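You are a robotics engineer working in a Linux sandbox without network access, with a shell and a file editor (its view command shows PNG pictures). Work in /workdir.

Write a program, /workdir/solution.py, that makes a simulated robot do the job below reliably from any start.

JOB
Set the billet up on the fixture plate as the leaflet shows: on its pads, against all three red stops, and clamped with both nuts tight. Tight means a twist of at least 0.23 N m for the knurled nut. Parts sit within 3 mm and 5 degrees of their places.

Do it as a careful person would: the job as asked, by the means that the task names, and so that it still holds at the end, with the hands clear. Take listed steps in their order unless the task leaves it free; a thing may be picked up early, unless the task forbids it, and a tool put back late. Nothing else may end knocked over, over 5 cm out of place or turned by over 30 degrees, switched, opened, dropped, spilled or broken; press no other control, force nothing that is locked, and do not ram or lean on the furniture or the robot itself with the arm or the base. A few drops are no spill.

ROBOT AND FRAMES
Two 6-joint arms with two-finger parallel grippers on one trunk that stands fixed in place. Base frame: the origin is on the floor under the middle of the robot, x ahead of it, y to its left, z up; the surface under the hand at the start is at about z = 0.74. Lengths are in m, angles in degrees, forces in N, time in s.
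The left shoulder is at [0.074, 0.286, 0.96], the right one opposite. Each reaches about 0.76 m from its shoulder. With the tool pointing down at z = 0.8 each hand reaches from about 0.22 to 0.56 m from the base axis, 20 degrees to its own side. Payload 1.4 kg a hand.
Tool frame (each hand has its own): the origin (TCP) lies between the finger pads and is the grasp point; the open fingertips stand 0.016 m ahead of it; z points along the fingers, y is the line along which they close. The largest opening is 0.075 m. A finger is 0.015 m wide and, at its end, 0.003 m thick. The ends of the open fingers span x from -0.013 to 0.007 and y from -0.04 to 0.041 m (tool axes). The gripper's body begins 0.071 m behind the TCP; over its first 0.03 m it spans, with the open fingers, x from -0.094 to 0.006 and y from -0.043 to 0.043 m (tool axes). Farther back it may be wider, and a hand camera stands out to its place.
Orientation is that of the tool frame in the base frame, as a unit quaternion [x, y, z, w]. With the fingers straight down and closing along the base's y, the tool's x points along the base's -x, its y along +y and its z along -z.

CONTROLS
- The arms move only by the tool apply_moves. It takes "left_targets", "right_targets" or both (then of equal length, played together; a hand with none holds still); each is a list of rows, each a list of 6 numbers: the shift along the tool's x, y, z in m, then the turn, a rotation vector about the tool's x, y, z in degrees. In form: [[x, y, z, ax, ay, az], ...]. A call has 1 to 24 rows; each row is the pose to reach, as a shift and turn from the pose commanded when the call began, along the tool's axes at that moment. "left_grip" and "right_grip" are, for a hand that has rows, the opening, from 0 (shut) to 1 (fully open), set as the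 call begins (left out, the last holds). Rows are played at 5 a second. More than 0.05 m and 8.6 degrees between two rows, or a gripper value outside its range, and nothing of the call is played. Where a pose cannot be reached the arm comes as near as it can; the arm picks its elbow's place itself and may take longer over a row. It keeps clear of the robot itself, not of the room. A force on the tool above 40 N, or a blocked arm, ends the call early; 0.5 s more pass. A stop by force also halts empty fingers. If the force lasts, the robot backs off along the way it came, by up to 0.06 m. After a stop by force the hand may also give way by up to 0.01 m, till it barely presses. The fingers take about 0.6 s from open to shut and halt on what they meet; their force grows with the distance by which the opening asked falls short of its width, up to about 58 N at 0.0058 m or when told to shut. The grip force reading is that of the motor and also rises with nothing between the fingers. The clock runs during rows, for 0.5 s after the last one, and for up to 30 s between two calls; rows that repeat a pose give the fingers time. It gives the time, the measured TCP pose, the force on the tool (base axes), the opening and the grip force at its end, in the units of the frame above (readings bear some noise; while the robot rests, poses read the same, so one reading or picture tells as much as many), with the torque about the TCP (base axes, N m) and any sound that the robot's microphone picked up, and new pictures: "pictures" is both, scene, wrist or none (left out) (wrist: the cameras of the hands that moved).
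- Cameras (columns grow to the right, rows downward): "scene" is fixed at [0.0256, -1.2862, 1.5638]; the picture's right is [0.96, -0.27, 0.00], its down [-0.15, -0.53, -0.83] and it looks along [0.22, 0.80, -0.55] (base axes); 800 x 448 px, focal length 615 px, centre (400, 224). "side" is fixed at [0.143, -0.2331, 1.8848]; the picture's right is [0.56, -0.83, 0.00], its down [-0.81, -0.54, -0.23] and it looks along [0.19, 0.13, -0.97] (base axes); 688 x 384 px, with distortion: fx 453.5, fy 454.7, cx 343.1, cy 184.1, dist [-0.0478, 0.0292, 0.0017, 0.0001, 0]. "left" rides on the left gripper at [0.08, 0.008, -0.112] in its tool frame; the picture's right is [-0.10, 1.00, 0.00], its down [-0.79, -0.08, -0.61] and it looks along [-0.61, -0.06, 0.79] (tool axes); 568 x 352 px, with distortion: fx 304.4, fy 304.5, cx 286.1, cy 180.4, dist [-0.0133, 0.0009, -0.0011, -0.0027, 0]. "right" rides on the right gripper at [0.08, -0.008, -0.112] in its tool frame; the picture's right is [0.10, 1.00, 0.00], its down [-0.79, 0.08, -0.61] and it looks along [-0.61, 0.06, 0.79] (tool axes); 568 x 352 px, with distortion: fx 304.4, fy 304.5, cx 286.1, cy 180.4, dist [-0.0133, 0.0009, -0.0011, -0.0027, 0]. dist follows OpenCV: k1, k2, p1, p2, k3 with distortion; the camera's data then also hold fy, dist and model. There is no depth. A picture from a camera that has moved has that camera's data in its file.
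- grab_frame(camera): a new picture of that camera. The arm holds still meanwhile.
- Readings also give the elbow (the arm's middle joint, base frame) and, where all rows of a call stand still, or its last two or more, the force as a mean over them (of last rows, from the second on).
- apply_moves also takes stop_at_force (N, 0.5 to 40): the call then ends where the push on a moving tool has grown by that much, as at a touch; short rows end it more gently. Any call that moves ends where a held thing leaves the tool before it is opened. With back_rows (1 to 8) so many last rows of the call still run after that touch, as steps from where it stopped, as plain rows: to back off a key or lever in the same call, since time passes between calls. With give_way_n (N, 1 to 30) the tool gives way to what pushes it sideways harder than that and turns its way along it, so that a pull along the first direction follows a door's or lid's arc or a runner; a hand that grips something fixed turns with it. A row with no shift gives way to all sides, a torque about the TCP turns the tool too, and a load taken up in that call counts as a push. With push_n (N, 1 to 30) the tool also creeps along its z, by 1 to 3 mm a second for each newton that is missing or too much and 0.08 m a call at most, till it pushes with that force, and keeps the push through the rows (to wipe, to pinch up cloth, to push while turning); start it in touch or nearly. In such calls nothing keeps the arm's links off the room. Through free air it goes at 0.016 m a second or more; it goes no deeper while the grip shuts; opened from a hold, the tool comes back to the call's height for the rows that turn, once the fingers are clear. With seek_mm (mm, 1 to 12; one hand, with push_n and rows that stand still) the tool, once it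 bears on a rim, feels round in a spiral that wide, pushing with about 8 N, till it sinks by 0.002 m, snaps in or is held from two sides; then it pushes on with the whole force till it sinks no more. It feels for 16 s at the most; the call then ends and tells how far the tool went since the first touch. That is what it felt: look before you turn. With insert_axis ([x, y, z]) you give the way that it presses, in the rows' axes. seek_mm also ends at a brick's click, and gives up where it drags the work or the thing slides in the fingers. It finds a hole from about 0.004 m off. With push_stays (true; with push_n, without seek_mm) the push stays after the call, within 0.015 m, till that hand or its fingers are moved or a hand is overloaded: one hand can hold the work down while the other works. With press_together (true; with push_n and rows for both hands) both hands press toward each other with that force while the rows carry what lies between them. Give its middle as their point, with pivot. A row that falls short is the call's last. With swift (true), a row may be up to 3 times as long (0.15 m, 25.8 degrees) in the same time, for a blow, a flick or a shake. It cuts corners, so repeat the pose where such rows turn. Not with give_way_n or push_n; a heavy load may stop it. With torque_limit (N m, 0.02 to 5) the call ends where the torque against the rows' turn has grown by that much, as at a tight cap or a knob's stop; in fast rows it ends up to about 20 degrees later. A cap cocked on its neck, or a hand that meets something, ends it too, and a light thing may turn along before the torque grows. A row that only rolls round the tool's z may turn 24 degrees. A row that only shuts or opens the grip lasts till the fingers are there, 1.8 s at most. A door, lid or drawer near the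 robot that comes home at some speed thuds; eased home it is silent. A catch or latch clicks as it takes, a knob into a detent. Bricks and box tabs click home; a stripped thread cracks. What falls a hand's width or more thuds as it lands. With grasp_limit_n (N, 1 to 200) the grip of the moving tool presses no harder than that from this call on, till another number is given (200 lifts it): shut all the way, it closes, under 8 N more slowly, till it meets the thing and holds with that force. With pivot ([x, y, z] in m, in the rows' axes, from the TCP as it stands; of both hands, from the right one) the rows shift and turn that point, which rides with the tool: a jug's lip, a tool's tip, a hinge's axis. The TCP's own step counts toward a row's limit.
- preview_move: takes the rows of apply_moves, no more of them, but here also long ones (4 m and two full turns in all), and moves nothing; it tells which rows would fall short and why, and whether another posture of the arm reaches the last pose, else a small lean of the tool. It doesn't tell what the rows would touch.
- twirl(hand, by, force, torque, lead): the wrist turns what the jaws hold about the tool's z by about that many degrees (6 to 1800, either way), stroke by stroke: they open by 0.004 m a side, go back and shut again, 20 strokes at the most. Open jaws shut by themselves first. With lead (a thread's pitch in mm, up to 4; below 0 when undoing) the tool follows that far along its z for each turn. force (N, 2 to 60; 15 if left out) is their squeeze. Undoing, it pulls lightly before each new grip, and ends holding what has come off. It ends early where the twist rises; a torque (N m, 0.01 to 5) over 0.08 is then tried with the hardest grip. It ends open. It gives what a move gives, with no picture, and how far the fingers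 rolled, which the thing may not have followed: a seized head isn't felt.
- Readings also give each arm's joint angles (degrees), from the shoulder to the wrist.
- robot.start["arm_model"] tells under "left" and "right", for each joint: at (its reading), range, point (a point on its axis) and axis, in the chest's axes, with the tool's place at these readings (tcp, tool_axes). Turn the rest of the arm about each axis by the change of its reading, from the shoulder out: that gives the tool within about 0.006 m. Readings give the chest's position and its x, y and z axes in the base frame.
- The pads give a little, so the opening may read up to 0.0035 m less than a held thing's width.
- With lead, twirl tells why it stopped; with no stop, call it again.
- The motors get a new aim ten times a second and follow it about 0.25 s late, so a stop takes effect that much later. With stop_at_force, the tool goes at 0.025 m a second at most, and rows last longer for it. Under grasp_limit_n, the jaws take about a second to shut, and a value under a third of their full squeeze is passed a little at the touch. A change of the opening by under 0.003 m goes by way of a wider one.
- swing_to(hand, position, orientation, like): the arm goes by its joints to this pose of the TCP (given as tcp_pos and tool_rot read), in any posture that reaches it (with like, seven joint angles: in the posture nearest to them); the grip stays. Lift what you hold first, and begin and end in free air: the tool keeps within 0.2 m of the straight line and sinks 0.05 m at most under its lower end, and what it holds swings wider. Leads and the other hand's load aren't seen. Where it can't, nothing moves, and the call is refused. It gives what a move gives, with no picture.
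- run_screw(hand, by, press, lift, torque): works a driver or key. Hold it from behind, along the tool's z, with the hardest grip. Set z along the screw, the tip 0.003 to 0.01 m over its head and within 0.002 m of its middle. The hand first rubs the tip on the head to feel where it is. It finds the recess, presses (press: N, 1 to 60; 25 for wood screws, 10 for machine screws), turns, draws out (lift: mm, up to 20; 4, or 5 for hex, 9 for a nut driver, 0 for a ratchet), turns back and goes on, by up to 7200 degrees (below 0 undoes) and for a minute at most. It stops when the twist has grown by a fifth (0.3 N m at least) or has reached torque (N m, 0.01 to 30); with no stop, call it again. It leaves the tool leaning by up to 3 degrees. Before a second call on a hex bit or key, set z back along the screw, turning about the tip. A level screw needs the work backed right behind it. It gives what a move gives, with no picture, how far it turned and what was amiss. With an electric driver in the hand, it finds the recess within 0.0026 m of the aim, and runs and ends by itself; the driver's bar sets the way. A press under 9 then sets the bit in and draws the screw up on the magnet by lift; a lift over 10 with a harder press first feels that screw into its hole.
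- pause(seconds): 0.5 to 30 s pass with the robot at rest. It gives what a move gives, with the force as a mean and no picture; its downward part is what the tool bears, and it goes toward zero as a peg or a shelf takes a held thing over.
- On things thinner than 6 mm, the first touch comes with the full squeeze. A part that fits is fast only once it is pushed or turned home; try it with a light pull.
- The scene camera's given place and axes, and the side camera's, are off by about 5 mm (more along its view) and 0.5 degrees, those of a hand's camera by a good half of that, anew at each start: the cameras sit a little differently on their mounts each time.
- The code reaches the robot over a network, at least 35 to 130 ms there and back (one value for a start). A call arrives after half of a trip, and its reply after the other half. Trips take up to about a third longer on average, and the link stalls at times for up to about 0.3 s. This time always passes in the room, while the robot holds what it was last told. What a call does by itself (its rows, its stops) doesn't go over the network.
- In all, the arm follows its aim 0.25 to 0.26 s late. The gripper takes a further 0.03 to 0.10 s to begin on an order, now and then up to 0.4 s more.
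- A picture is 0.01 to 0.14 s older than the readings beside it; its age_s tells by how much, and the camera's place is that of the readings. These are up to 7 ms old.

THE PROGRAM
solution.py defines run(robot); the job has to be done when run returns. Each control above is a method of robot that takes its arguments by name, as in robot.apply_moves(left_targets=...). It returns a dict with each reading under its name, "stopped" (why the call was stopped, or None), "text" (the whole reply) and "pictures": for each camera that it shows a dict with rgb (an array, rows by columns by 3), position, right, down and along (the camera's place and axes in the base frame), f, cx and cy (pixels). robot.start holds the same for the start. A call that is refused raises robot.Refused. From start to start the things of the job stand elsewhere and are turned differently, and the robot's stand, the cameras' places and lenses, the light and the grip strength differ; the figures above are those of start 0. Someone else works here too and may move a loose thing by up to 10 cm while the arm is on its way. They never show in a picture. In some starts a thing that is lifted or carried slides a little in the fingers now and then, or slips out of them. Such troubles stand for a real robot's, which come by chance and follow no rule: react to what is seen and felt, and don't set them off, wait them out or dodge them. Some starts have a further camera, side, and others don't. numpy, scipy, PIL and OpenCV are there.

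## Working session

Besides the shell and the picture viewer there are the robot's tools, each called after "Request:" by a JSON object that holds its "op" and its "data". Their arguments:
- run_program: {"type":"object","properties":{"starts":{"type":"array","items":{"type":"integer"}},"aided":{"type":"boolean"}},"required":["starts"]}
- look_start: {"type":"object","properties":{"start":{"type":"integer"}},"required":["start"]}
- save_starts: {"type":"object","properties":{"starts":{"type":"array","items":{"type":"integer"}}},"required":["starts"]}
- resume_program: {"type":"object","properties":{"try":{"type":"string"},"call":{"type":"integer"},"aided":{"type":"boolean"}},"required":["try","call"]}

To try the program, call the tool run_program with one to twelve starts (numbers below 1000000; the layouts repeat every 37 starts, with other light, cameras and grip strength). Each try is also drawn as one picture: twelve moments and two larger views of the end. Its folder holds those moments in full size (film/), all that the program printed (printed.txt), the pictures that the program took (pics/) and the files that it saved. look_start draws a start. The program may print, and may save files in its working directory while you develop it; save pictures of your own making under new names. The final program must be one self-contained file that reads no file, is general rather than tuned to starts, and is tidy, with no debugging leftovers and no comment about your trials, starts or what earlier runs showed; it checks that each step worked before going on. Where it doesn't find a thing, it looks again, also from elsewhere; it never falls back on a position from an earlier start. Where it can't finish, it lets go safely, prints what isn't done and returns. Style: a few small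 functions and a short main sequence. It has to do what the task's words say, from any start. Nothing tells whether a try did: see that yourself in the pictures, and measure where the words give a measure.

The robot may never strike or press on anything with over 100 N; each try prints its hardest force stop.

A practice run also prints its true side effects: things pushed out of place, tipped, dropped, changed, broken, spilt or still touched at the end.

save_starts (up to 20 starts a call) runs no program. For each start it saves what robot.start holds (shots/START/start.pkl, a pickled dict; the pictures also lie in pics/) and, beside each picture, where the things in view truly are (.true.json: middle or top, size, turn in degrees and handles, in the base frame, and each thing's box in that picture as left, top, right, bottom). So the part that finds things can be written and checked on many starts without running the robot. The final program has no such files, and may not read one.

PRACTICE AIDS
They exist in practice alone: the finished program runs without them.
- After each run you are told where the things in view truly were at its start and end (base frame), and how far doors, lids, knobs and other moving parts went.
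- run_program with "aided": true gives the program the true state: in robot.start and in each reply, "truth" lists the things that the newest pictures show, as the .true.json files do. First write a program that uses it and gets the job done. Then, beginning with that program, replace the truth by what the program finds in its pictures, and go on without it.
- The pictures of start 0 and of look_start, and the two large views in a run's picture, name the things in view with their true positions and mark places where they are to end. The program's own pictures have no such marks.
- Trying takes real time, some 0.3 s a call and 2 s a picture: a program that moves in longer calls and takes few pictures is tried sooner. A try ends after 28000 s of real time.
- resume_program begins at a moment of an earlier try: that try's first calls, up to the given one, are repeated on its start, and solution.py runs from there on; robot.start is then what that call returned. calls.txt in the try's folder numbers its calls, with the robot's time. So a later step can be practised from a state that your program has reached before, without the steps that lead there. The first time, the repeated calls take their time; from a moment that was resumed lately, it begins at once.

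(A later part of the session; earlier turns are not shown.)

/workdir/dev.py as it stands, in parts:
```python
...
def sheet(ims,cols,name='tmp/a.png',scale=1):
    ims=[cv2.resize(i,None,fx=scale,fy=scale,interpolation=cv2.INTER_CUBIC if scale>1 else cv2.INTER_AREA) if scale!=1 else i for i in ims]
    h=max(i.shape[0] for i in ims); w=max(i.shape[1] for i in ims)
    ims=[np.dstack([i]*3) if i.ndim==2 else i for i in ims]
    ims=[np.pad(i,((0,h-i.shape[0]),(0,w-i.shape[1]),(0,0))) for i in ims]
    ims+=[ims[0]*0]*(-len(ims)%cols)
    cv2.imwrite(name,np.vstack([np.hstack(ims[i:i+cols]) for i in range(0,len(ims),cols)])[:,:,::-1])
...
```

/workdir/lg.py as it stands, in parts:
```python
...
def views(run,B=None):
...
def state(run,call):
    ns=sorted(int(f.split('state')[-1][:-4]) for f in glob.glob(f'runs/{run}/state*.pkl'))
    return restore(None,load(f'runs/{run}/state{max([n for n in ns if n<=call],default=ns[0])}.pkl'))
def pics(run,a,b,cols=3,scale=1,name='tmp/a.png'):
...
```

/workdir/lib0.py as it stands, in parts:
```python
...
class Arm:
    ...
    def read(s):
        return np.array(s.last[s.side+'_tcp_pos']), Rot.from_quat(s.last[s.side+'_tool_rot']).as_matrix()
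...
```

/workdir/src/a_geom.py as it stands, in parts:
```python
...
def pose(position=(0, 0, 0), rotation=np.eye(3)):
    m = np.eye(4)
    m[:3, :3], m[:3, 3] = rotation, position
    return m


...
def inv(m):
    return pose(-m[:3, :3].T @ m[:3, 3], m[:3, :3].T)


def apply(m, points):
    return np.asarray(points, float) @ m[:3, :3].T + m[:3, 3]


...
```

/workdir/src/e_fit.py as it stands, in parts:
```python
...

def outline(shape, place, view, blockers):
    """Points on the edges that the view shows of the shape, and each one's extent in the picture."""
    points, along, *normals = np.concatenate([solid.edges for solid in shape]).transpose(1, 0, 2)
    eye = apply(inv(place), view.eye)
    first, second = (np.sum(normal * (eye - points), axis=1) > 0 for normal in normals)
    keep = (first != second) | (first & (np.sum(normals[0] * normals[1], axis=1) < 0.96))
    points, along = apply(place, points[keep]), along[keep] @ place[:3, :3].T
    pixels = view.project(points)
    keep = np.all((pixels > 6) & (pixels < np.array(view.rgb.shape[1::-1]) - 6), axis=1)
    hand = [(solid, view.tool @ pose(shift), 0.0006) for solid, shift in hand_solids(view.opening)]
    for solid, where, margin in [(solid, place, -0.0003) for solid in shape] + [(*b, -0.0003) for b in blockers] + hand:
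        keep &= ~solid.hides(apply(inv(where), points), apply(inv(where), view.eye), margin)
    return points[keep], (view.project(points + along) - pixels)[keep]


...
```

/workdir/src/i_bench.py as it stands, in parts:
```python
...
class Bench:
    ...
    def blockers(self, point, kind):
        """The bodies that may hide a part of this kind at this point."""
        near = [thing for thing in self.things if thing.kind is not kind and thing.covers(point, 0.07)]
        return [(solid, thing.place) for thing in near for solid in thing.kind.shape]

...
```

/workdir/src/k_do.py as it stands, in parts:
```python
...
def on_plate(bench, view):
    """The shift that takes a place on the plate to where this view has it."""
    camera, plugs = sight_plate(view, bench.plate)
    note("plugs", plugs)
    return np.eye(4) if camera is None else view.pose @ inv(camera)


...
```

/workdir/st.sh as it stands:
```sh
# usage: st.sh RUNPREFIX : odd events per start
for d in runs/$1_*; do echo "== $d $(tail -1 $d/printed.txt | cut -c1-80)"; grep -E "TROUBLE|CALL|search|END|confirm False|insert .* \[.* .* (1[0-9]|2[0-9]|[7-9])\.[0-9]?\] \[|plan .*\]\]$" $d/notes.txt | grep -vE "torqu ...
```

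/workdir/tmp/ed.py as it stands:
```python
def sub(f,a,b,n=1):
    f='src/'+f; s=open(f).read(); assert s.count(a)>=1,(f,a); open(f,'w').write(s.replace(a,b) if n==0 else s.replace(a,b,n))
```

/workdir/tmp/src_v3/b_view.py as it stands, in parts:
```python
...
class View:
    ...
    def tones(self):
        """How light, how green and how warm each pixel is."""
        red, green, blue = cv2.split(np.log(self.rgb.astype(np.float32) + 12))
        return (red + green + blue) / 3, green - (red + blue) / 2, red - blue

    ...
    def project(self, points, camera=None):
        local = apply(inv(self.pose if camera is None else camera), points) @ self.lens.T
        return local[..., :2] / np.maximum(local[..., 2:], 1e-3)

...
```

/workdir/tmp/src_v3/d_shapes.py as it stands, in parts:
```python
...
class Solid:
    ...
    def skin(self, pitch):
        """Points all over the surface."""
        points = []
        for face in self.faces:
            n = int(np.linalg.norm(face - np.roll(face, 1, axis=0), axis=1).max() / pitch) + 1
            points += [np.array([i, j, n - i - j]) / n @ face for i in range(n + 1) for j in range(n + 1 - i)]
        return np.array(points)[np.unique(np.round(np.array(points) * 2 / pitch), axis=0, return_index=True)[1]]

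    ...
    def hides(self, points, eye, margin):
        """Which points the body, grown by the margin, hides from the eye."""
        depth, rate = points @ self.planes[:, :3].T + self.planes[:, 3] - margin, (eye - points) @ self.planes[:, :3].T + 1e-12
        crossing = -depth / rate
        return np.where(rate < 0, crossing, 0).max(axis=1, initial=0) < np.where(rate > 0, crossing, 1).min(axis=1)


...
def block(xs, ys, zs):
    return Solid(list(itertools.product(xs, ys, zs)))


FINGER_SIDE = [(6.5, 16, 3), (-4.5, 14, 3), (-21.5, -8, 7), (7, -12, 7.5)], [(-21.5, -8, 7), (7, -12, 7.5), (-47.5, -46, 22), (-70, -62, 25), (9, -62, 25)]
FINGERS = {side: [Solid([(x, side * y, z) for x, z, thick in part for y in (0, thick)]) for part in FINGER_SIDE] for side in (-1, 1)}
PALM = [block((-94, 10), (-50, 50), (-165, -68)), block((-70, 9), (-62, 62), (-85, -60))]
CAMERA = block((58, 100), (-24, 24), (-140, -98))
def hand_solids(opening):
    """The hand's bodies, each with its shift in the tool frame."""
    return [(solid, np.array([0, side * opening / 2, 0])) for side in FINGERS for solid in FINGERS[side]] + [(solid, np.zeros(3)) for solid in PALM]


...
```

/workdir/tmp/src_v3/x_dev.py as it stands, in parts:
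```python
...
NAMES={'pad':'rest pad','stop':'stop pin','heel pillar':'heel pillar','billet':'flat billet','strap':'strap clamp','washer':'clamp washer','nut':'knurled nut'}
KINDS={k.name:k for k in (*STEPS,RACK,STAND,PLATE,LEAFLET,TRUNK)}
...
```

```bash
cd /workdir; bash st.sh 030 170 32; grep -h "drag" runs/030_*/notes.txt | cut -c1-220 | head -30
```

```text
== runs/030_start11 409 782 184
130 TROUBLE the pad is no longer where it was
139 search 3 [(1.59, array([0.347, 0.311, 0.754]), 1.0), (0.9, array([0.416, 0.047, 0.779]), 1.0)]
188 TROUBLE the pad was not picked up
199 search 3 [(0.87, array([0.275, 0.149, 0.748]), 0.0)]
199 TROUBLE the pad could not be gripped
210 search 3 [(0.68, array([ 0.39 , -0.024,  0.778]), 1.0)]
223 search 7 [(0.68, array([ 0.39 , -0.024,  0.778]), 1.0)]
285 search all [(0.59, array([0.389, 0.041, 0.765]), 1.0)]
291 TROUBLE the pad is no longer where it was
300 search 3 [(0.68, array([0.286, 0.142, 0.753]), 1.0)]
313 search 7 [(0.68, array([0.286, 0.142, 0.753]), 1.0)]
375 search all [(0.68, array([0.286, 0.142, 0.753]), 1.0)]
380 plan pad left (95, 0, 0) 2.5 13.3 [[0.27, 0.29, 0.75], [0.87, -0.5, 0.0]]
389 plan pad left (140, 0, 0) 3.8 18.4 [[0.35, -0.23, 0.75], [0.5, -0.87, 0.0]]
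402 plan pad left (140, 0, 0) 3.8 18.4 [[0.35, -0.23, 0.75], [0.5, -0.87, 0.0]]
409 TROUBLE the pad is no longer where it was
409 END Traceback (most recent call last):
== runs/030_start12 844 1286 129
== runs/030_start15 844 1319 149
108 TROUBLE the pad is no longer where it was
118 search 3 [(1.23, array([0.263, 0.07 , 0.754]), 1.0), (1.15, array([0.258, 0.277, 0.753]), 1.0), (1.0, array([0.317, 0.074, 0.748]), 0.0)]
118 plan pad right (95, 0, 0) 1.7 12.5 [[0.27, -0.29, 0.75], [0.87, -0.5, 0.0]]
== runs/030_start16 796 1193 120
== runs/030_start18 870 1307 131
365 insert 0 0 [ 0.2 -0.4] [ 1.1 -1.3 11.3] [ 2. -2.  4.]
374 insert 0 0 [-0.3 -0.9] [ 0.2 -1.8 11.3] [ 2. -4.  6.]
378 insert 1 0 [ 0.  -0.6] [ 0.1 -1.9 11.2] [-0.  1.  4.]
404 TROUBLE the strap is no longer where it was
411 search 3 [(1.31, array([ 0.292, -0.235,  0.746]), 1.0), (0.75, array([ 0.256, -0.342,  0.746]), 1.0)]
421 search 7 [(1.34, array([ 0.256, -0.342,  0.746]), 1.0), (1.31, array([ 0.292, -0.235,  0.746]), 1.0)]
== runs/030_start19 807 1250 126
181 insert 0 0 [1.  0.4] [ 2.  -0.6 11.9] [-0.  0.  6.]
== runs/030_start28 932 1388 128
248 insert 0 0 [-0.1 -0.4] [ 0.7 -1.  12.3] [ 1. -2.  5.]
252 insert 0 0 [-0.3 -0.1] [ 8.1 -5.9 13.1] [ 2. -1.  3.]
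260 insert 1 0 [-0.2 -1.3] [ 9.8 -7.8 13.4] [ 2. -1.  4.]
308 plan billet right (40, 0, -35) 18.0 29.2 [[0.4, -0.22, 0.74], [0.0, 0.0, 1.0]]
702 TROUBLE the nut is no longer where it was
709 search 3 [(1.67, array([ 0.582, -0.375,  0.75 ]), 1.0)]
731 insert 0 0 [0.7 1.3] [3.3 2.4 7.8] [2. 1. 5.]
== runs/030_start6 565 941 186
376 insert 0 0 [ 0.4 -0.7] [-0.   0.4 12.4] [ 3. -5.  4.]
439 CALL right hand out of reach, approached as far as the arm can: row 6 (row 6: the arm would meet the robot's body; short by 0.005 m and 0.0 degrees)
440 CALL right hand out of reach, approached as far as the arm can: row 1 (row 1: the arm would meet the robot's body; short by 0.004 m and 0.0 degrees)
441 CALL right hand out of reach, approached as far as the arm can: row 1 (row 1: the arm would meet the robot's body; short by 0.004 m and 0.0 degrees)
443 TROUBLE the strap could not be gripped
455 search 3 [(1.31, array([ 0.223, -0.176,  0.746]), 1.0)]
468 CALL right hand out of reach, approached as far as the arm can: row 5 (row 5: the arm would meet the robot's body; short by 0.005 m and 0.0 degrees)
469 CALL right hand out of reach, approached as far as the arm can: row 1 (row 1: the arm would meet the robot's body; short by 0.003 m and 0.0 degrees)
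470 CALL right hand out of reach, approached as far as the arm can: row 1 (row 1: the arm would meet the robot's body; short by 0.004 m and 0.0 degrees)
471 CALL right hand out of reach, approached as far as the arm can: row 1 (row 1: the arm would meet the robot's body; short by 0.004 m and 0.0 degrees)
472 CALL right hand out of reach, approached as far as the arm can: row 1 (row 1: the arm would meet the robot's body; short by 0.004 m and 0.0 degrees)
474 TROUBLE the strap could not be gripped
486 search 3 [(1.4, array([ 0.223, -0.176,  0.746]), 1.0)]
499 CALL right hand out of reach, approached as far as the arm can: row 5 (row 5: the arm would meet the robot's body; short by 0.005 m and 0.0 degrees)
500 CALL right hand out of reach, approached as far as the arm can: row 1 (row 1: the arm would meet the robot's body; short by 0.004 m and 0.0 degrees)
501 CALL right hand out of reach, approached as far as the arm can: row 1 (row 1: the arm would meet the robot's body; short by 0.004 m and 0.0 degrees)
502 CALL right hand out of reach, approached as far as the arm can: row 1 (row 1: the arm would meet the robot's body; short by 0.004 m and 0.0 degrees)
503 CALL right hand out of reach, approached as far as the arm can: row 1 (row 1: the arm would meet the robot's body; short by 0.003 m and 0.0 degrees)
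505 TROUBLE the strap could not be gripped
517 search 3 [(1.37, array([ 0.223, -0.176,  0.746]), 1.0)]
529 CALL right hand out of reach, approached as far as the arm can: row 5 (row 5: the arm would meet the robot's body; short by 0.003 m and 0.0 degrees)
530 CALL right hand out of reach, approached as far as the arm can: row 1 (row 1: the arm would meet the robot's body; short by 0.003 m and 0.0 degrees)
531 CALL right hand out of reach, approached as far as the arm can: row 1 (row 1: the arm would meet the robot's body; short by 0.004 m and 0.0 degrees)
532 CALL right hand out of reach, approached as far as the arm can: row 1 (row 1: the arm would meet the robot's body; short by 0.004 m and 0.0 degrees)
533 CALL right hand out of reach, approached as far as the arm can: row 1 (row 1: the arm would meet the robot's body; short by 0.004 m and 0.0 degrees)
535 TROUBLE the strap could not be gripped
547 search 3 [(1.24, array([ 0.223, -0.176,  0.746]), 1.0)]
559 CALL right hand out of reach, approached as far as the arm can: row 6 (row 6: the arm would meet the robot's body; short by 0.006 m and 0.0 degrees)
560 CALL right hand out of reach, approached as far as the arm can: row 1 (row 1: the arm would meet the robot's body; short by 0.004 m and 0.0 degrees)
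561 CALL right hand out of reach, approached as far as the arm can: row 1 (row 1: the arm would meet the robot's body; short by 0.004 m and 0.0 degrees)
562 CALL right hand out of reach, approached as far as the arm can: row 1 (row 1: the arm would meet the robot's body; short by 0.004 m and 0.0 degrees)
563 CALL right hand out of reach, approached as far as the arm can: row 1 (row 1: the arm would meet the robot's body; short by 0.004 m and 0.0 degrees)
== runs/030_start7 811 1215 124
430 drag plan (18.5, 'right', array([ 0.016, -0.089,  0.   ])) (18.7, 'right', array([-0.016, -0.089,  0.   ])) (19.0, 'right', array([ 0.016, -0.089,  0.   ]))
437 drag 0 [ 3. -0. -0.] [-7. -2. 20.] [([0.222, -0.176, 0.746], -80.0), ([0.32, -0.135, 0.814], -90.0)]
438 drag 0.3 [ 7. -4. -0.] [-9.  6. 20.] [([0.222, -0.176, 0.746], -80.0), ([0.32, -0.135, 0.814], -90.0)]
439 drag 0.6 [ 9. -7. -0.] [-9. 10. 19.] [([0.223, -0.177, 0.746], -81.0), ([0.321, -0.136, 0.814], -90.0)]
440 drag 0.9 [ 9. -7. -0.] [-8.  9. 20.] [([0.223, -0.177, 0.746], -81.0), ([0.321, -0.136, 0.814], -90.0)]
441 drag 1.2 [ 9. -7. -0.] [-9. 10. 20.] [([0.223, -0.177, 0.746], -81.0), ([0.321, -0.136, 0.814], -90.0)]
461 drag plan (18.8, 'right', array([-0.016, -0.089,  0.   ])) (19.1, 'right', array([ 0.016, -0.089,  0.   ])) (19.3, 'right', array([ 0.016, -0.089,  0.   ]))
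468 drag 0 [-0. -0.  0.] [-1. -2. 12.] [([0.223, -0.177, 0.746], -81.0), ([0.321, -0.136, 0.814], -90.0)]
469 drag 0.3 [-0. -0.  0.] [-2. -2. 15.] [([0.223, -0.177, 0.746], -81.0), ([0.321, -0.136, 0.814], -90.0)]
470 drag 0.6 [-0. -0.  0.] [-0. -1. 14.] [([0.223, -0.177, 0.746], -81.0), ([0.321, -0.136, 0.814], -90.0)]
471 drag 0.9 [-0. -0.  0.] [-2. -2. 14.] [([0.223, -0.177, 0.746], -81.0), ([0.321, -0.136, 0.814], -90.0)]
472 drag 1.2 [-0. -0.  0.] [-1. -1. 13.] [([0.223, -0.177, 0.746], -81.0), ([0.321, -0.136, 0.814], -90.0)]
492 drag plan (18.8, 'right', array([-0.016, -0.089,  0.   ])) (19.1, 'right', array([ 0.016, -0.089,  0.   ])) (19.2, 'right', array([ 0.016, -0.089,  0.   ]))
499 drag 0 [-0.  0.  0.] [-1. -2. 13.] [([0.223, -0.177, 0.746], -81.0), ([0.321, -0.136, 0.814], -90.0)]
500 drag 0.3 [-0.  0.  0.] [-1. -2. 14.] [([0.223, -0.177, 0.746], -81.0), ([0.321, -0.136, 0.814], -90.0)]
501 drag 0.6 [-0.  0.  0.] [-1. -2. 14.] [([0.223, -0.177, 0.746], -81.0), ([0.321, -0.136, 0.814], -90.0)]
502 drag 0.9 [-0.  0.  0.] [-1. -3. 13.] [([0.223, -0.177, 0.746], -81.0), ([0.321, -0.136, 0.814], -90.0)]
503 drag 1.2 [-0.  0.  0.] [-1. -2. 14.] [([0.223, -0.177, 0.746], -81.0), ([0.321, -0.136, 0.814], -90.0)]
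523 drag plan (18.8, 'right', array([-0.016, -0.089,  0.   ])) (19.1, 'right', array([ 0.016, -0.089,  0.   ])) (19.3, 'right', array([ 0.016, -0.089,  0.   ]))
529 drag 0 [1. 1. 0.] [-1. -3. 14.] [([0.223, -0.177, 0.746], -81.0), ([0.321, -0.136, 0.814], -90.0)]
530 drag 0.3 [ 1.  1. -0.] [ 0. -2. 13.] [([0.223, -0.177, 0.746], -81.0), ([0.321, -0.136, 0.814], -90.0)]
531 drag 0.6 [ 1.  1. -0.] [-1. -2. 14.] [([0.223, -0.177, 0.746], -81.0), ([0.321, -0.136, 0.814], -90.0)]
532 drag 0.9 [ 1.  1. -0.] [-2. -1. 13.] [([0.223, -0.177, 0.746], -81.0), ([0.321, -0.136, 0.814], -90.0)]
533 drag 1.2 [ 1.  1. -0.] [-1. -2. 13.] [([0.223, -0.177, 0.746], -81.0), ([0.321, -0.136, 0.814], -90.0)]
553 drag plan (18.8, 'right', array([-0.016, -0.089,  0.   ])) (19.1, 'right', array([ 0.016, -0.089,  0.   ])) (19.3, 'right', array([ 0.016, -0.089,  0.   ]))
559 drag 0 [1. 1. 0.] [-1. -3. 13.] [([0.223, -0.177, 0.746], -81.0), ([0.321, -0.136, 0.814], -90.0)]
560 drag 0.3 [1. 1. 0.] [-1. -2. 14.] [([0.223, -0.177, 0.746], -81.0), ([0.321, -0.136, 0.814], -90.0)]
561 drag 0.6 [1. 1. 0.] [-2. -2. 14.] [([0.223, -0.177, 0.746], -81.0), ([0.321, -0.136, 0.814], -90.0)]
562 drag 0.9 [1. 1. 0.] [-1. -2. 13.] [([0.223, -0.177, 0.746], -81.0), ([0.321, -0.136, 0.814], -90.0)]
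563 drag 1.2 [1. 1. 0.] [-1. -2. 14.] [([0.223, -0.177, 0.746], -81.0), ([0.321, -0.136, 0.814], -90.0)]
```

```bash
cd /workdir && grep -vE "checkpoint|plugs" runs/030_start11/notes.txt | cut -c1-200 | sed -n 8,60p;  python - <<'E'
exec(open('lg.py').read())
V,N=views('030_start11'); print(list(V))
for c,v in V.items():
    if c>115 and c<215: print(c,[(t['centre'],t['tilt']) for t in v.truth if t['name']=='rest pad'])
pics('030_start11',170,210,3,0.8)
E
```

```text
116 insert 0 0 [-0.6 -0.2] [ 0.4 -0.6 -1.3] [ 1. -2.  2.]
123 refine [2.17 1.96] [ 0.2  0.1 -0.6]
123 confirm True [ 0.2  0.1 -0.6  0.   0.   0. ]
123 plan pad left (5, 0, 0) 0.2 0.7 direct
130 approach [(0.62, array([-0.1,  0.3, -0.1]))]
130 refine [ 2.16 -0.03] [ 0.  0. -0.]
130 TROUBLE the pad is no longer where it was
139 search 3 [(1.59, array([0.347, 0.311, 0.754]), 1.0), (0.9, array([0.416, 0.047, 0.779]), 1.0)]
139 plan pad left (5, 0, 0) 0.5 1.2 direct
146 approach [(1.91, array([-0.2,  0.1,  0.3]))]
146 refine [2.18 1.78] [-0.   0.   0.2]
149 refine [2.18 1.75 1.63] [-0.3 -0.1 -0.5]
152 gripped 0.0145 [-0.1  0.2 -0.1]
157 line up [ 0.7  0.5 -0.2] [1.17 1.21 1.33 0.62 0.66] [-0.7 -0.1 -0.4]
163 insert 0 0 [-0.2 -0.1] [ 0.2 -0.1 -0.2] [ 0. -1.  3.]
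170 refine [1.9  2.16] [ 0.  -0.1 -0.3]
170 confirm True [ 0.  -0.1 -0.3  0.   0.   0. ]
170 plan pad left (-5, 0, 0) 0.4 2.3 direct
178 approach [(0.9, array([-20.3, -10. , -13.5]))]
178 refine [1.88 0.76] [ 0.   0.1 -1. ]
182 refine [0.73 1.86 1.44] [-0.4  4.3 -1.9]
186 gripped 0.0 [0.8 0.1 0.6]
188 TROUBLE the pad was not picked up
199 search 3 [(0.87, array([0.275, 0.149, 0.748]), 0.0)]
199 TROUBLE the pad could not be gripped
210 search 3 [(0.68, array([ 0.39 , -0.024,  0.778]), 1.0)]
223 search 7 [(0.68, array([ 0.39 , -0.024,  0.778]), 1.0)]
285 search all [(0.59, array([0.389, 0.041, 0.765]), 1.0)]
285 plan pad left (-5, 0, 0) 0.5 1.1 direct
291 approach []
291 refine [2.   0.07] [-0.9 -4.7 -0.2]
291 TROUBLE the pad is no longer where it was
300 search 3 [(0.68, array([0.286, 0.142, 0.753]), 1.0)]
313 search 7 [(0.68, array([0.286, 0.142, 0.753]), 1.0)]
375 search all [(0.68, array([0.286, 0.142, 0.753]), 1.0)]
375 plan pad right (10, 0, 0) 1.5 2.7 direct
380 approach [(0.68, array([ 0. , 13.4, -5.4]))]
380 refine [0.81 0.82] [ 0.6 -0.2  0.1]
380 plan pad left (95, 0, 0) 2.5 13.3 [[0.27, 0.29, 0.75], [0.87, -0.5, 0.0]]
389 approach [(0.65, array([-5.4, -4.8,  5.9])), (0.61, array([-0.3, -8.5, -0.1]))]
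389 refine [1.59 1.6 ] [-0.   0.1  0.3]
389 plan pad left (140, 0, 0) 3.8 18.4 [[0.35, -0.23, 0.75], [0.5, -0.87, 0.0]]
396 approach [(0.61, array([-7.6,  5.7, -0.7]))]
396 refine [0.71 1.03] [ 4.4 -3.4 -0.8]
396 plan pad left (5, 0, 0) 0.7 1.2 direct
402 approach [(0.62, array([ 3.2, -2.5,  1. ])), (0.61, array([ 8.6, -6.4, -4.8]))]
402 refine [1.55 1.54] [ 0.3 -0.1  0.2]
402 plan pad left (140, 0, 0) 3.8 18.4 [[0.35, -0.23, 0.75], [0.5, -0.87, 0.0]]
409 approach [(0.66, array([-8.5,  5.3, -0.4]))]
409 refine [1.26 0.24] [ 0.7 -0.3 -0.2]
409 TROUBLE the pad is no longer where it was
409 END Traceback (most recent call last):
  File "solution.py", line 1538, in run
[8, 10, 12, 14, 16, 18, 20, 22, 24, 26, 28, 30, 32, 34, 37, 39, 41, 43, 45, 47, 49, 51, 53, 55, 57, 59, 61, 63, 67, 69, 71, 73, 75, 77, 79, 83, 85, 87, 89, 91, 93, 95, 98, 101, 105, 112, 121, 123, 127, 130, 133, 135, 139, 143, 146, 149, 157, 168, 170, 174, 178, 182, 191, 194, 199, 202, 206, 210, 213, 215, 219, 223, 229, 231, 233, 235, 237, 239, 241, 243, 245, 247, 249, 251, 253, 255, 258, 260, 262, 264, 266, 268, 270, 272, 274, 276, 278, 280, 282, 284, 288, 291, 294, 297, 300, 304, 306, 309, 313, 319, 321, 323, 325, 327, 329, 331, 333, 335, 337, 339, 341, 343, 345, 348, 350, 352, 354, 356, 358, 360, 362, 364, 366, 368, 370, 372, 374, 377, 380, 385, 389, 392, 396, 399, 402, 405, 409]
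121 [([0.35, 0.314, 0.753], 0), ([0.44, 0.04, 0.765], 0), ([0.289, 0.249, 0.753], 0)]
123 [([0.35, 0.314, 0.753], 0), ([0.44, 0.04, 0.765], 0), ([0.289, 0.249, 0.753], 0)]
127 [([0.35, 0.314, 0.753], 0), ([0.44, 0.04, 0.765], 0), ([0.289, 0.249, 0.753], 0)]
130 [([0.35, 0.314, 0.753], 0), ([0.44, 0.04, 0.765], 0), ([0.285, 0.153, 0.753], 180)]
133 [([0.35, 0.314, 0.753], 0), ([0.44, 0.04, 0.765], 0), ([0.285, 0.153, 0.753], 180)]
135 [([0.35, 0.314, 0.753], 0), ([0.44, 0.04, 0.765], 0), ([0.285, 0.153, 0.753], 180)]
139 [([0.35, 0.314, 0.753], 0), ([0.44, 0.04, 0.765], 0), ([0.285, 0.153, 0.753], 180)]
143 [([0.35, 0.314, 0.753], 0), ([0.44, 0.04, 0.765], 0), ([0.285, 0.153, 0.753], 180)]
146 [([0.35, 0.314, 0.753], 0), ([0.44, 0.04, 0.765], 0), ([0.285, 0.153, 0.753], 180)]
149 [([0.35, 0.314, 0.753], 0), ([0.44, 0.04, 0.765], 0), ([0.285, 0.153, 0.753], 180)]
157 [([0.42, -0.039, 0.794], 0), ([0.44, 0.04, 0.765], 0), ([0.285, 0.153, 0.753], 180)]
168 [([0.42, -0.04, 0.765], 0), ([0.44, 0.04, 0.765], 0), ([0.285, 0.153, 0.753], 180)]
170 [([0.42, -0.04, 0.765], 0), ([0.44, 0.04, 0.765], 0), ([0.285, 0.153, 0.753], 180)]
174 [([0.42, -0.04, 0.765], 0), ([0.44, 0.04, 0.765], 0), ([0.285, 0.153, 0.753], 180)]
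178 [([0.42, -0.04, 0.765], 0), ([0.44, 0.04, 0.765], 0), ([0.285, 0.153, 0.753], 180)]
182 [([0.42, -0.04, 0.765], 0), ([0.44, 0.04, 0.765], 0), ([0.285, 0.153, 0.753], 180)]
191 [([0.42, -0.04, 0.765], 0), ([0.44, 0.04, 0.765], 0), ([0.285, 0.153, 0.753], 180)]
194 [([0.42, -0.04, 0.765], 0), ([0.44, 0.04, 0.765], 0), ([0.285, 0.153, 0.753], 180)]
199 [([0.42, -0.04, 0.765], 0), ([0.44, 0.04, 0.765], 0), ([0.285, 0.153, 0.753], 180)]
202 [([0.42, -0.04, 0.765], 0), ([0.44, 0.04, 0.765], 0), ([0.285, 0.153, 0.753], 180)]
206 [([0.42, -0.04, 0.765], 0), ([0.44, 0.04, 0.765], 0), ([0.285, 0.153, 0.753], 180)]
210 [([0.42, -0.04, 0.765], 0), ([0.44, 0.04, 0.765], 0), ([0.285, 0.153, 0.753], 180)]
213 [([0.42, -0.04, 0.765], 0), ([0.44, 0.04, 0.765], 0), ([0.285, 0.153, 0.753], 180)]
```

View /workdir/tmp/a.png

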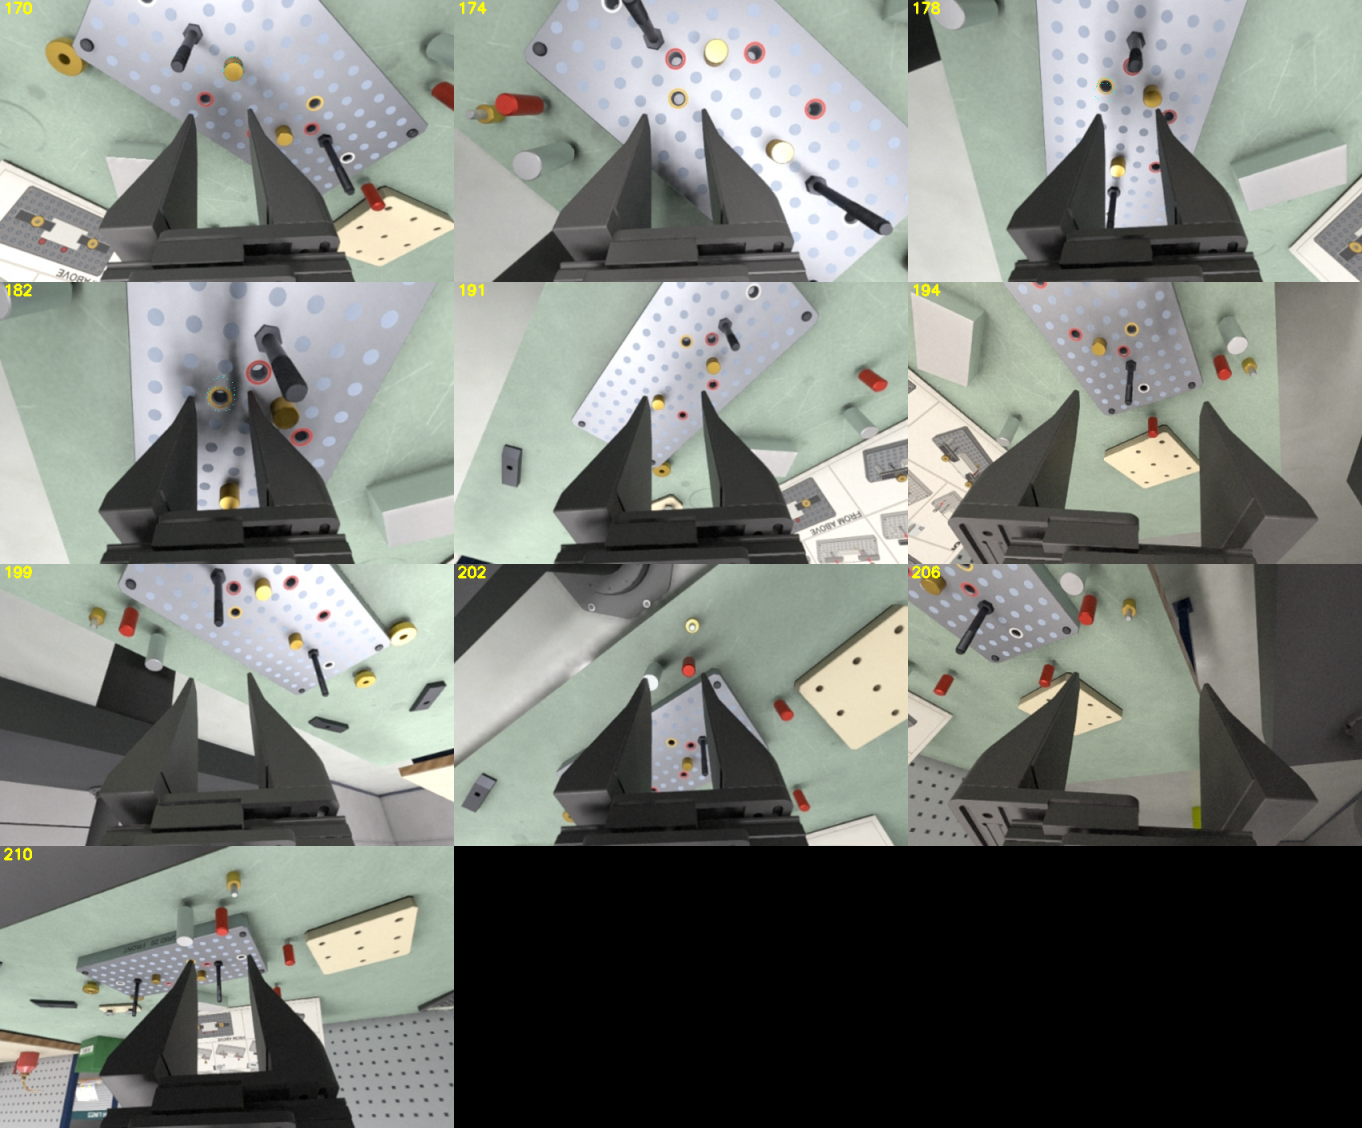

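```bash
cd /workdir && cat lay.py prep.py dev.py; python - <<'E'
exec(open('lg.py').read())
V,N=views('030_start11')
ims=[]
for c in (194,191,182):
    v=V[c]; im=(255*(v.rgb/255)**.6).astype(np.uint8)
    for solid,shift in hand_solids(v.opening):
        e=solid.edges[:,0]+shift; e=e[e[:,2]>-0.1]
        for u,w in v.project(apply(v.tool,e)): cv2.circle(im,(round(u),round(w)),0,(0,255,255),-1)
    ims.append(im); print(v.opening)
sheet(ims,3,'tmp/a.png',1)
E
```

```text
import sys,time,pickle,glob,json
for f in ('a_geom','b_view','c_arm','d_shapes','e_fit','f_parts','g_find','h_plan'): exec(open(f'src/{f}.py').read())
from dev import load,sheet,overlay
exec(open('src/x_exp.py').read())
np.set_printoptions(precision=3,suppress=True,linewidth=220)
def layout(st):
    T={}
    for f in glob.glob(f'shots/{st}/pics/*.true.json'):
        for t in json.load(open(f))['things']: T[t['name'],tuple(t['centre'])]=t
    class Rb: start=load(f'shots/{st}/start.pkl')
    arms=[Arm(Rb,s) for s in ('right','left')]
    p=load('tmp/plates.pkl')[st]
    return arms,pose([p[0],p[1],PLATE_TOP]),[Thing(*truth_place(t)) for t in T.values()]
import sys,time,pickle,glob
for f in ('a_geom','b_view','c_arm','d_shapes','e_fit','f_parts','g_find','h_plan','i_bench'): exec(open(f'src/{f}.py').read())
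from dev import load,sheet,overlay
exec(open('src/x_exp.py').read())
np.set_printoptions(precision=2,suppress=True,linewidth=220)
STARTS=(100,101,111,120,125,128,134,146)
def survey(st,cal=True):
    L=load(glob.glob(f'runs/01[45]_start{st}/log.pkl')[0])
    class Rb: start=L[-1]
    B=Bench(Rb); arms=B.arms; V=[]; truth={}
    for l in L[:-1]:
        A=arms[l['side']=='left']; v=View(l['pictures'][A.side]); v.arm,v.q,v.opening,v.tag=A,l['q'],.075,l['tag']; V.append(A.locate(v))
        for t in l['truth']: truth[t['name'],tuple(t['centre'])]=t
    for A in arms: A.table=table_colour([v for v in V if v.arm is A and v.tag=='survey'])
    if cal:
        M,P=load(f'tmp/sv{st}.pkl')
        for A,m in zip(arms,M): A.adopt(m)
        for v in V: v.arm.locate(v)
        B.things.append(Thing(PLATE,P))
    return B,V,list(truth.values())
import numpy as np, cv2, pickle, glob, json
from scipy.spatial.transform import Rotation as Rot
np.set_printoptions(precision=4, suppress=True, linewidth=200)
def load(p): return pickle.load(open(p,'rb'))
def Kd(pic): return np.array([[pic['f'],0,pic['cx']],[0,pic.get('fy',pic['f']),pic['cy']],[0,0,1.]]), np.array(pic.get('dist',np.zeros(5)),float)
def campose(pic):
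    R=np.array([pic['right'],pic['down'],pic['along']]).T
    u,_,v=np.linalg.svd(R)
    return np.array(pic['position']),u@v
def proj(pic,P,pose=None):
    p,R=pose or campose(pic)
    K,d=Kd(pic)
    return cv2.projectPoints((np.asarray(P,float).reshape(-1,3)-p)@R,np.zeros(3),np.zeros(3),K,d)[0].reshape(-1,2)
def bird(pic,z,xs,ys,pose=None):
    X,Y=np.meshgrid(xs,ys,indexing='ij')
    uv=proj(pic,np.c_[X.ravel(),Y.ravel(),np.full(X.size,z)],pose).reshape(*X.shape,2).astype(np.float32)
    return cv2.remap(pic['rgb'],uv[...,0],uv[...,1],cv2.INTER_CUBIC)
def sheet(ims,cols,name='tmp/a.png',scale=1):
    ims=[cv2.resize(i,None,fx=scale,fy=scale,interpolation=cv2.INTER_CUBIC if scale>1 else cv2.INTER_AREA) if scale!=1 else i for i in ims]
    h=max(i.shape[0] for i in ims); w=max(i.shape[1] for i in ims)
    ims=[np.dstack([i]*3) if i.ndim==2 else i for i in ims]
    ims=[np.pad(i,((0,h-i.shape[0]),(0,w-i.shape[1]),(0,0))) for i in ims]
    ims+=[ims[0]*0]*(-len(ims)%cols)
    cv2.imwrite(name,np.vstack([np.hstack(ims[i:i+cols]) for i in range(0,len(ims),cols)])[:,:,::-1])
def show(run,name='tmp/a.png',cols=3,sel=None,crop=None,scale=1):
    L=[l for l in load(glob.glob(f'runs/{run}_*/log.pkl')[0]) if l.get('pictures')]
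    ims=[]
    for i,l in enumerate(L):
        if sel is not None and i not in sel: continue
        for k,p in l['pictures'].items():
            im=p['rgb']
            if crop: im=im[crop[0]:crop[1],crop[2]:crop[3]]
            im=cv2.resize(im,None,fx=scale,fy=scale,interpolation=cv2.INTER_CUBIC)
            cv2.putText(im,f"{i} {l['tag']}",(4,14),0,.5,(255,255,0),1); ims.append(im)
    sheet(ims,cols,name)
def overlay(v,pts,h=50,size=300,centre=None):
    uv=v.project(pts); u,w=(uv.mean(0) if centre is None else v.project(centre)).astype(int); u=int(np.clip(u,-100,660)); w=int(np.clip(w,-100,450))
    im=np.pad(v.rgb,((300,300),(300,300),(0,0)))[w+300-h:w+300+h,u+300-h:u+300+h]
    im=(255*(cv2.resize(im,(size,size),interpolation=cv2.INTER_CUBIC)/255)**.7).astype(np.uint8)
    for a,b in (uv-[u-h,w-h]+.5)*size/2/h-.5: cv2.circle(im,(round(a),round(b)),1,(0,255,255),-1)
    return im
0.075
0.032
0.0324
```

View /workdir/tmp/a.png

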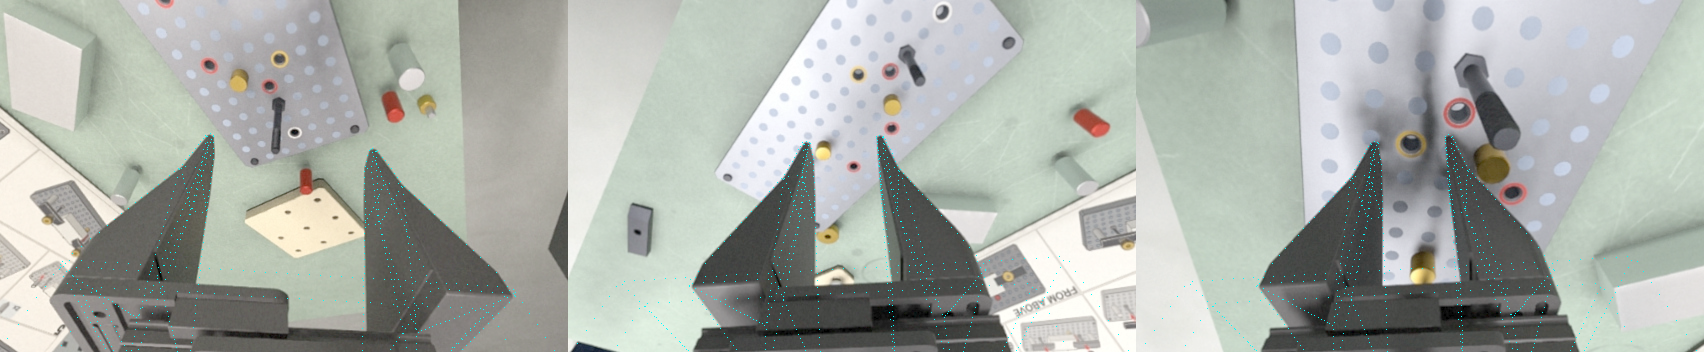

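```bash
cd /workdir && python - <<'E'
exec(open('tmp/ed.py').read())
sub('d_shapes.py','''(-70, -62, 25), (9, -62, 25)]''','''(-70, -62, 25), (9, -62, 25), (-70, -80, 25), (9, -80, 25)]''')
sub('d_shapes.py','''PALM = [block((-94, 10), (-50, 50), (-165, -68)), block((-70, 9), (-62, 62), (-85, -60))]''','''PALM = [block((-94, 10), (-50, 50), (-165, -68)), block((-70, 9), (-45, 45), (-85, -60))]''')
sub('e_fit.py','''    pixels = view.project(points)
    keep = np.all((pixels > 6) & (pixels < np.array(view.rgb.shape[1::-1]) - 6), axis=1)
    hand = [(solid, view.tool @ pose(shift), 0.0006) for solid, shift in hand_solids(view.opening)]
    for solid, where, margin in [(solid, place, -0.0003) for solid in shape] + [(*b, -0.0003) for b in blockers] + hand:
        keep &= ~solid.hides(apply(inv(where), points), apply(inv(where), view.eye), margin)
    return points[keep], (view.project(points + along) - pixels)[keep]
''','''    keep = shown(points, view, [(solid, place) for solid in shape] + list(blockers))
    return points[keep], (view.project(points + along) - view.project(points))[keep]
''')
sub('e_fit.py','''def outline(shape''','''def shown(points, view, blockers):
    """Which points lie in the picture, hidden neither by the hand nor by the blockers."""
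    pixels = view.project(points)
    keep = np.all((pixels > 6) & (pixels < np.array(view.rgb.shape[1::-1]) - 6), axis=1)
    hand = [(solid, view.tool @ pose(shift), 0.0006) for solid, shift in hand_solids(view.opening)]
    for solid, where, margin in [(*blocker, -0.0003) for blocker in blockers] + hand:
        keep &= ~solid.hides(apply(inv(where), points), apply(inv(where), view.eye), margin)
    return keep


def outline(shape''')
E
cat > tmp/tint.py <<'E'
exec(open('lg.py').read())
def core(kind,place,view,blockers):
    c=kind.shape[0].corners.mean(0); P=apply(place,c+0.7*(kind.shape[0].skin(0.005)-c))
    P=P[shown(P,view,[(s,place) for s in kind.shape[1:]]+blockers)]
    if len(P)<15: return None
    px=view.project(P).astype(np.float32)[None]
    light,green,warm=(cv2.remap(t,px,None,cv2.INTER_LINEAR)[0] for t in view.tones())
    return light,warm-view.arm.table[2]
import collections
R=collections.defaultdict(list)
for d in sorted(glob.glob('runs/030_*'))+sorted(glob.glob('runs/027_*'))[:3]:
    run=d[5:]; B=state(run,0); V,N=views(run,B); cs=sorted(V)
    for i,n in enumerate(N):
        if ' refine ' in n['line'] and n['kind'] in('pad','stop','nut'):
            kind=KINDS[n['kind']]; Bs=state(run,n['call'])
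            centre=apply(n['place'],[0,0,kind.height/2])
            true=any(t['name']==NAMES[kind.name] and np.linalg.norm((np.array(t['centre'])-centre)*[.5,.5,1])<.006 and t['tilt']<10 for t in n['now'] or [])
            for c in [c for c in cs if c<=n['call']][-2:]:
                place=n['place']
                if 'confirm' in N[i+1]['line']: place=on_plate(Bs,V[c])@place if 0 else place
                r=core(kind,place,V[c],Bs.blockers(centre,kind))
                if r: R[kind.name,true].append((np.mean(r[1]>.15),np.mean((r[1]>.15)|(r[0]>5.5)),np.mean((r[1]>.25)|(r[0]>5.45)),run[4:],c))
for k,v in R.items():
    print(k,len(v))
    for j in range(3): print('   ',np.sort([x[j] for x in v])[:14] if k[1] else np.sort([x[j] for x in v]))
    if k[1]: print('   ',[x[3:] for x in sorted(v,key=lambda x:x[1])[:5]])
E
python - < tmp/tint.py
```

```text
('pad', True) 206
    [0.   0.   0.14 0.48 0.99 1.   1.   1.   1.   1.   1.   1.   1.   1.  ]
    [0.31 0.6  0.65 0.99 1.   1.   1.   1.   1.   1.   1.   1.   1.   1.  ]
    [0.63 0.79 0.95 0.99 1.   1.   1.   1.   1.   1.   1.   1.   1.   1.  ]
    [('start6', 159), ('start28', 187), ('start28', 120), ('start28', 156), ('start11', 98)]
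('pad', False) 30
    [0.   0.   0.25 0.25 0.43 0.51 0.52 0.57 0.72 0.73 0.83 0.95 0.95 0.99 1.   1.   1.   1.   1.   1.   1.   1.   1.   1.   1.   1.   1.   1.   1.   1.  ]
    [0.   0.   0.25 0.35 0.51 0.52 0.57 0.72 0.73 0.74 0.83 0.95 0.95 0.99 1.   1.   1.   1.   1.   1.   1.   1.   1.   1.   1.   1.   1.   1.   1.   1.  ]
    [0.   0.   0.18 0.27 0.47 0.47 0.55 0.64 0.64 0.73 0.73 0.89 0.9  0.96 0.97 1.   1.   1.   1.   1.   1.   1.   1.   1.   1.   1.   1.   1.   1.   1.  ]
('stop', True) 198
    [0.61 0.96 0.97 1.   1.   1.   1.   1.   1.   1.   1.   1.   1.   1.  ]
    [0.61 0.96 0.97 1.   1.   1.   1.   1.   1.   1.   1.   1.   1.   1.  ]
    [0.59 0.94 0.96 1.   1.   1.   1.   1.   1.   1.   1.   1.   1.   1.  ]
    [('start10', 279), ('start15', 259), ('start12', 288), ('start12', 192), ('start12', 196)]
('nut', True) 110
    [0.48 0.53 0.97 0.98 0.98 0.98 0.98 0.98 0.98 0.98 0.98 0.98 0.99 0.99]
    [0.48 0.53 0.97 0.98 0.98 0.98 0.98 0.98 0.98 0.98 0.98 0.98 0.99 0.99]
    [0.4  0.8  0.96 0.97 0.97 0.97 0.97 0.98 0.98 0.98 0.98 0.98 0.98 0.98]
    [('start28', 712), ('start28', 887), ('start7', 634), ('start12', 669), ('start19', 767)]
('nut', False) 8
    [0.   0.   0.59 1.   1.   1.   1.   1.  ]
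    [0.   0.   0.59 1.   1.   1.   1.   1.  ]
    [0.  0.  0.9 1.  1.  1.  1.  1. ]
```

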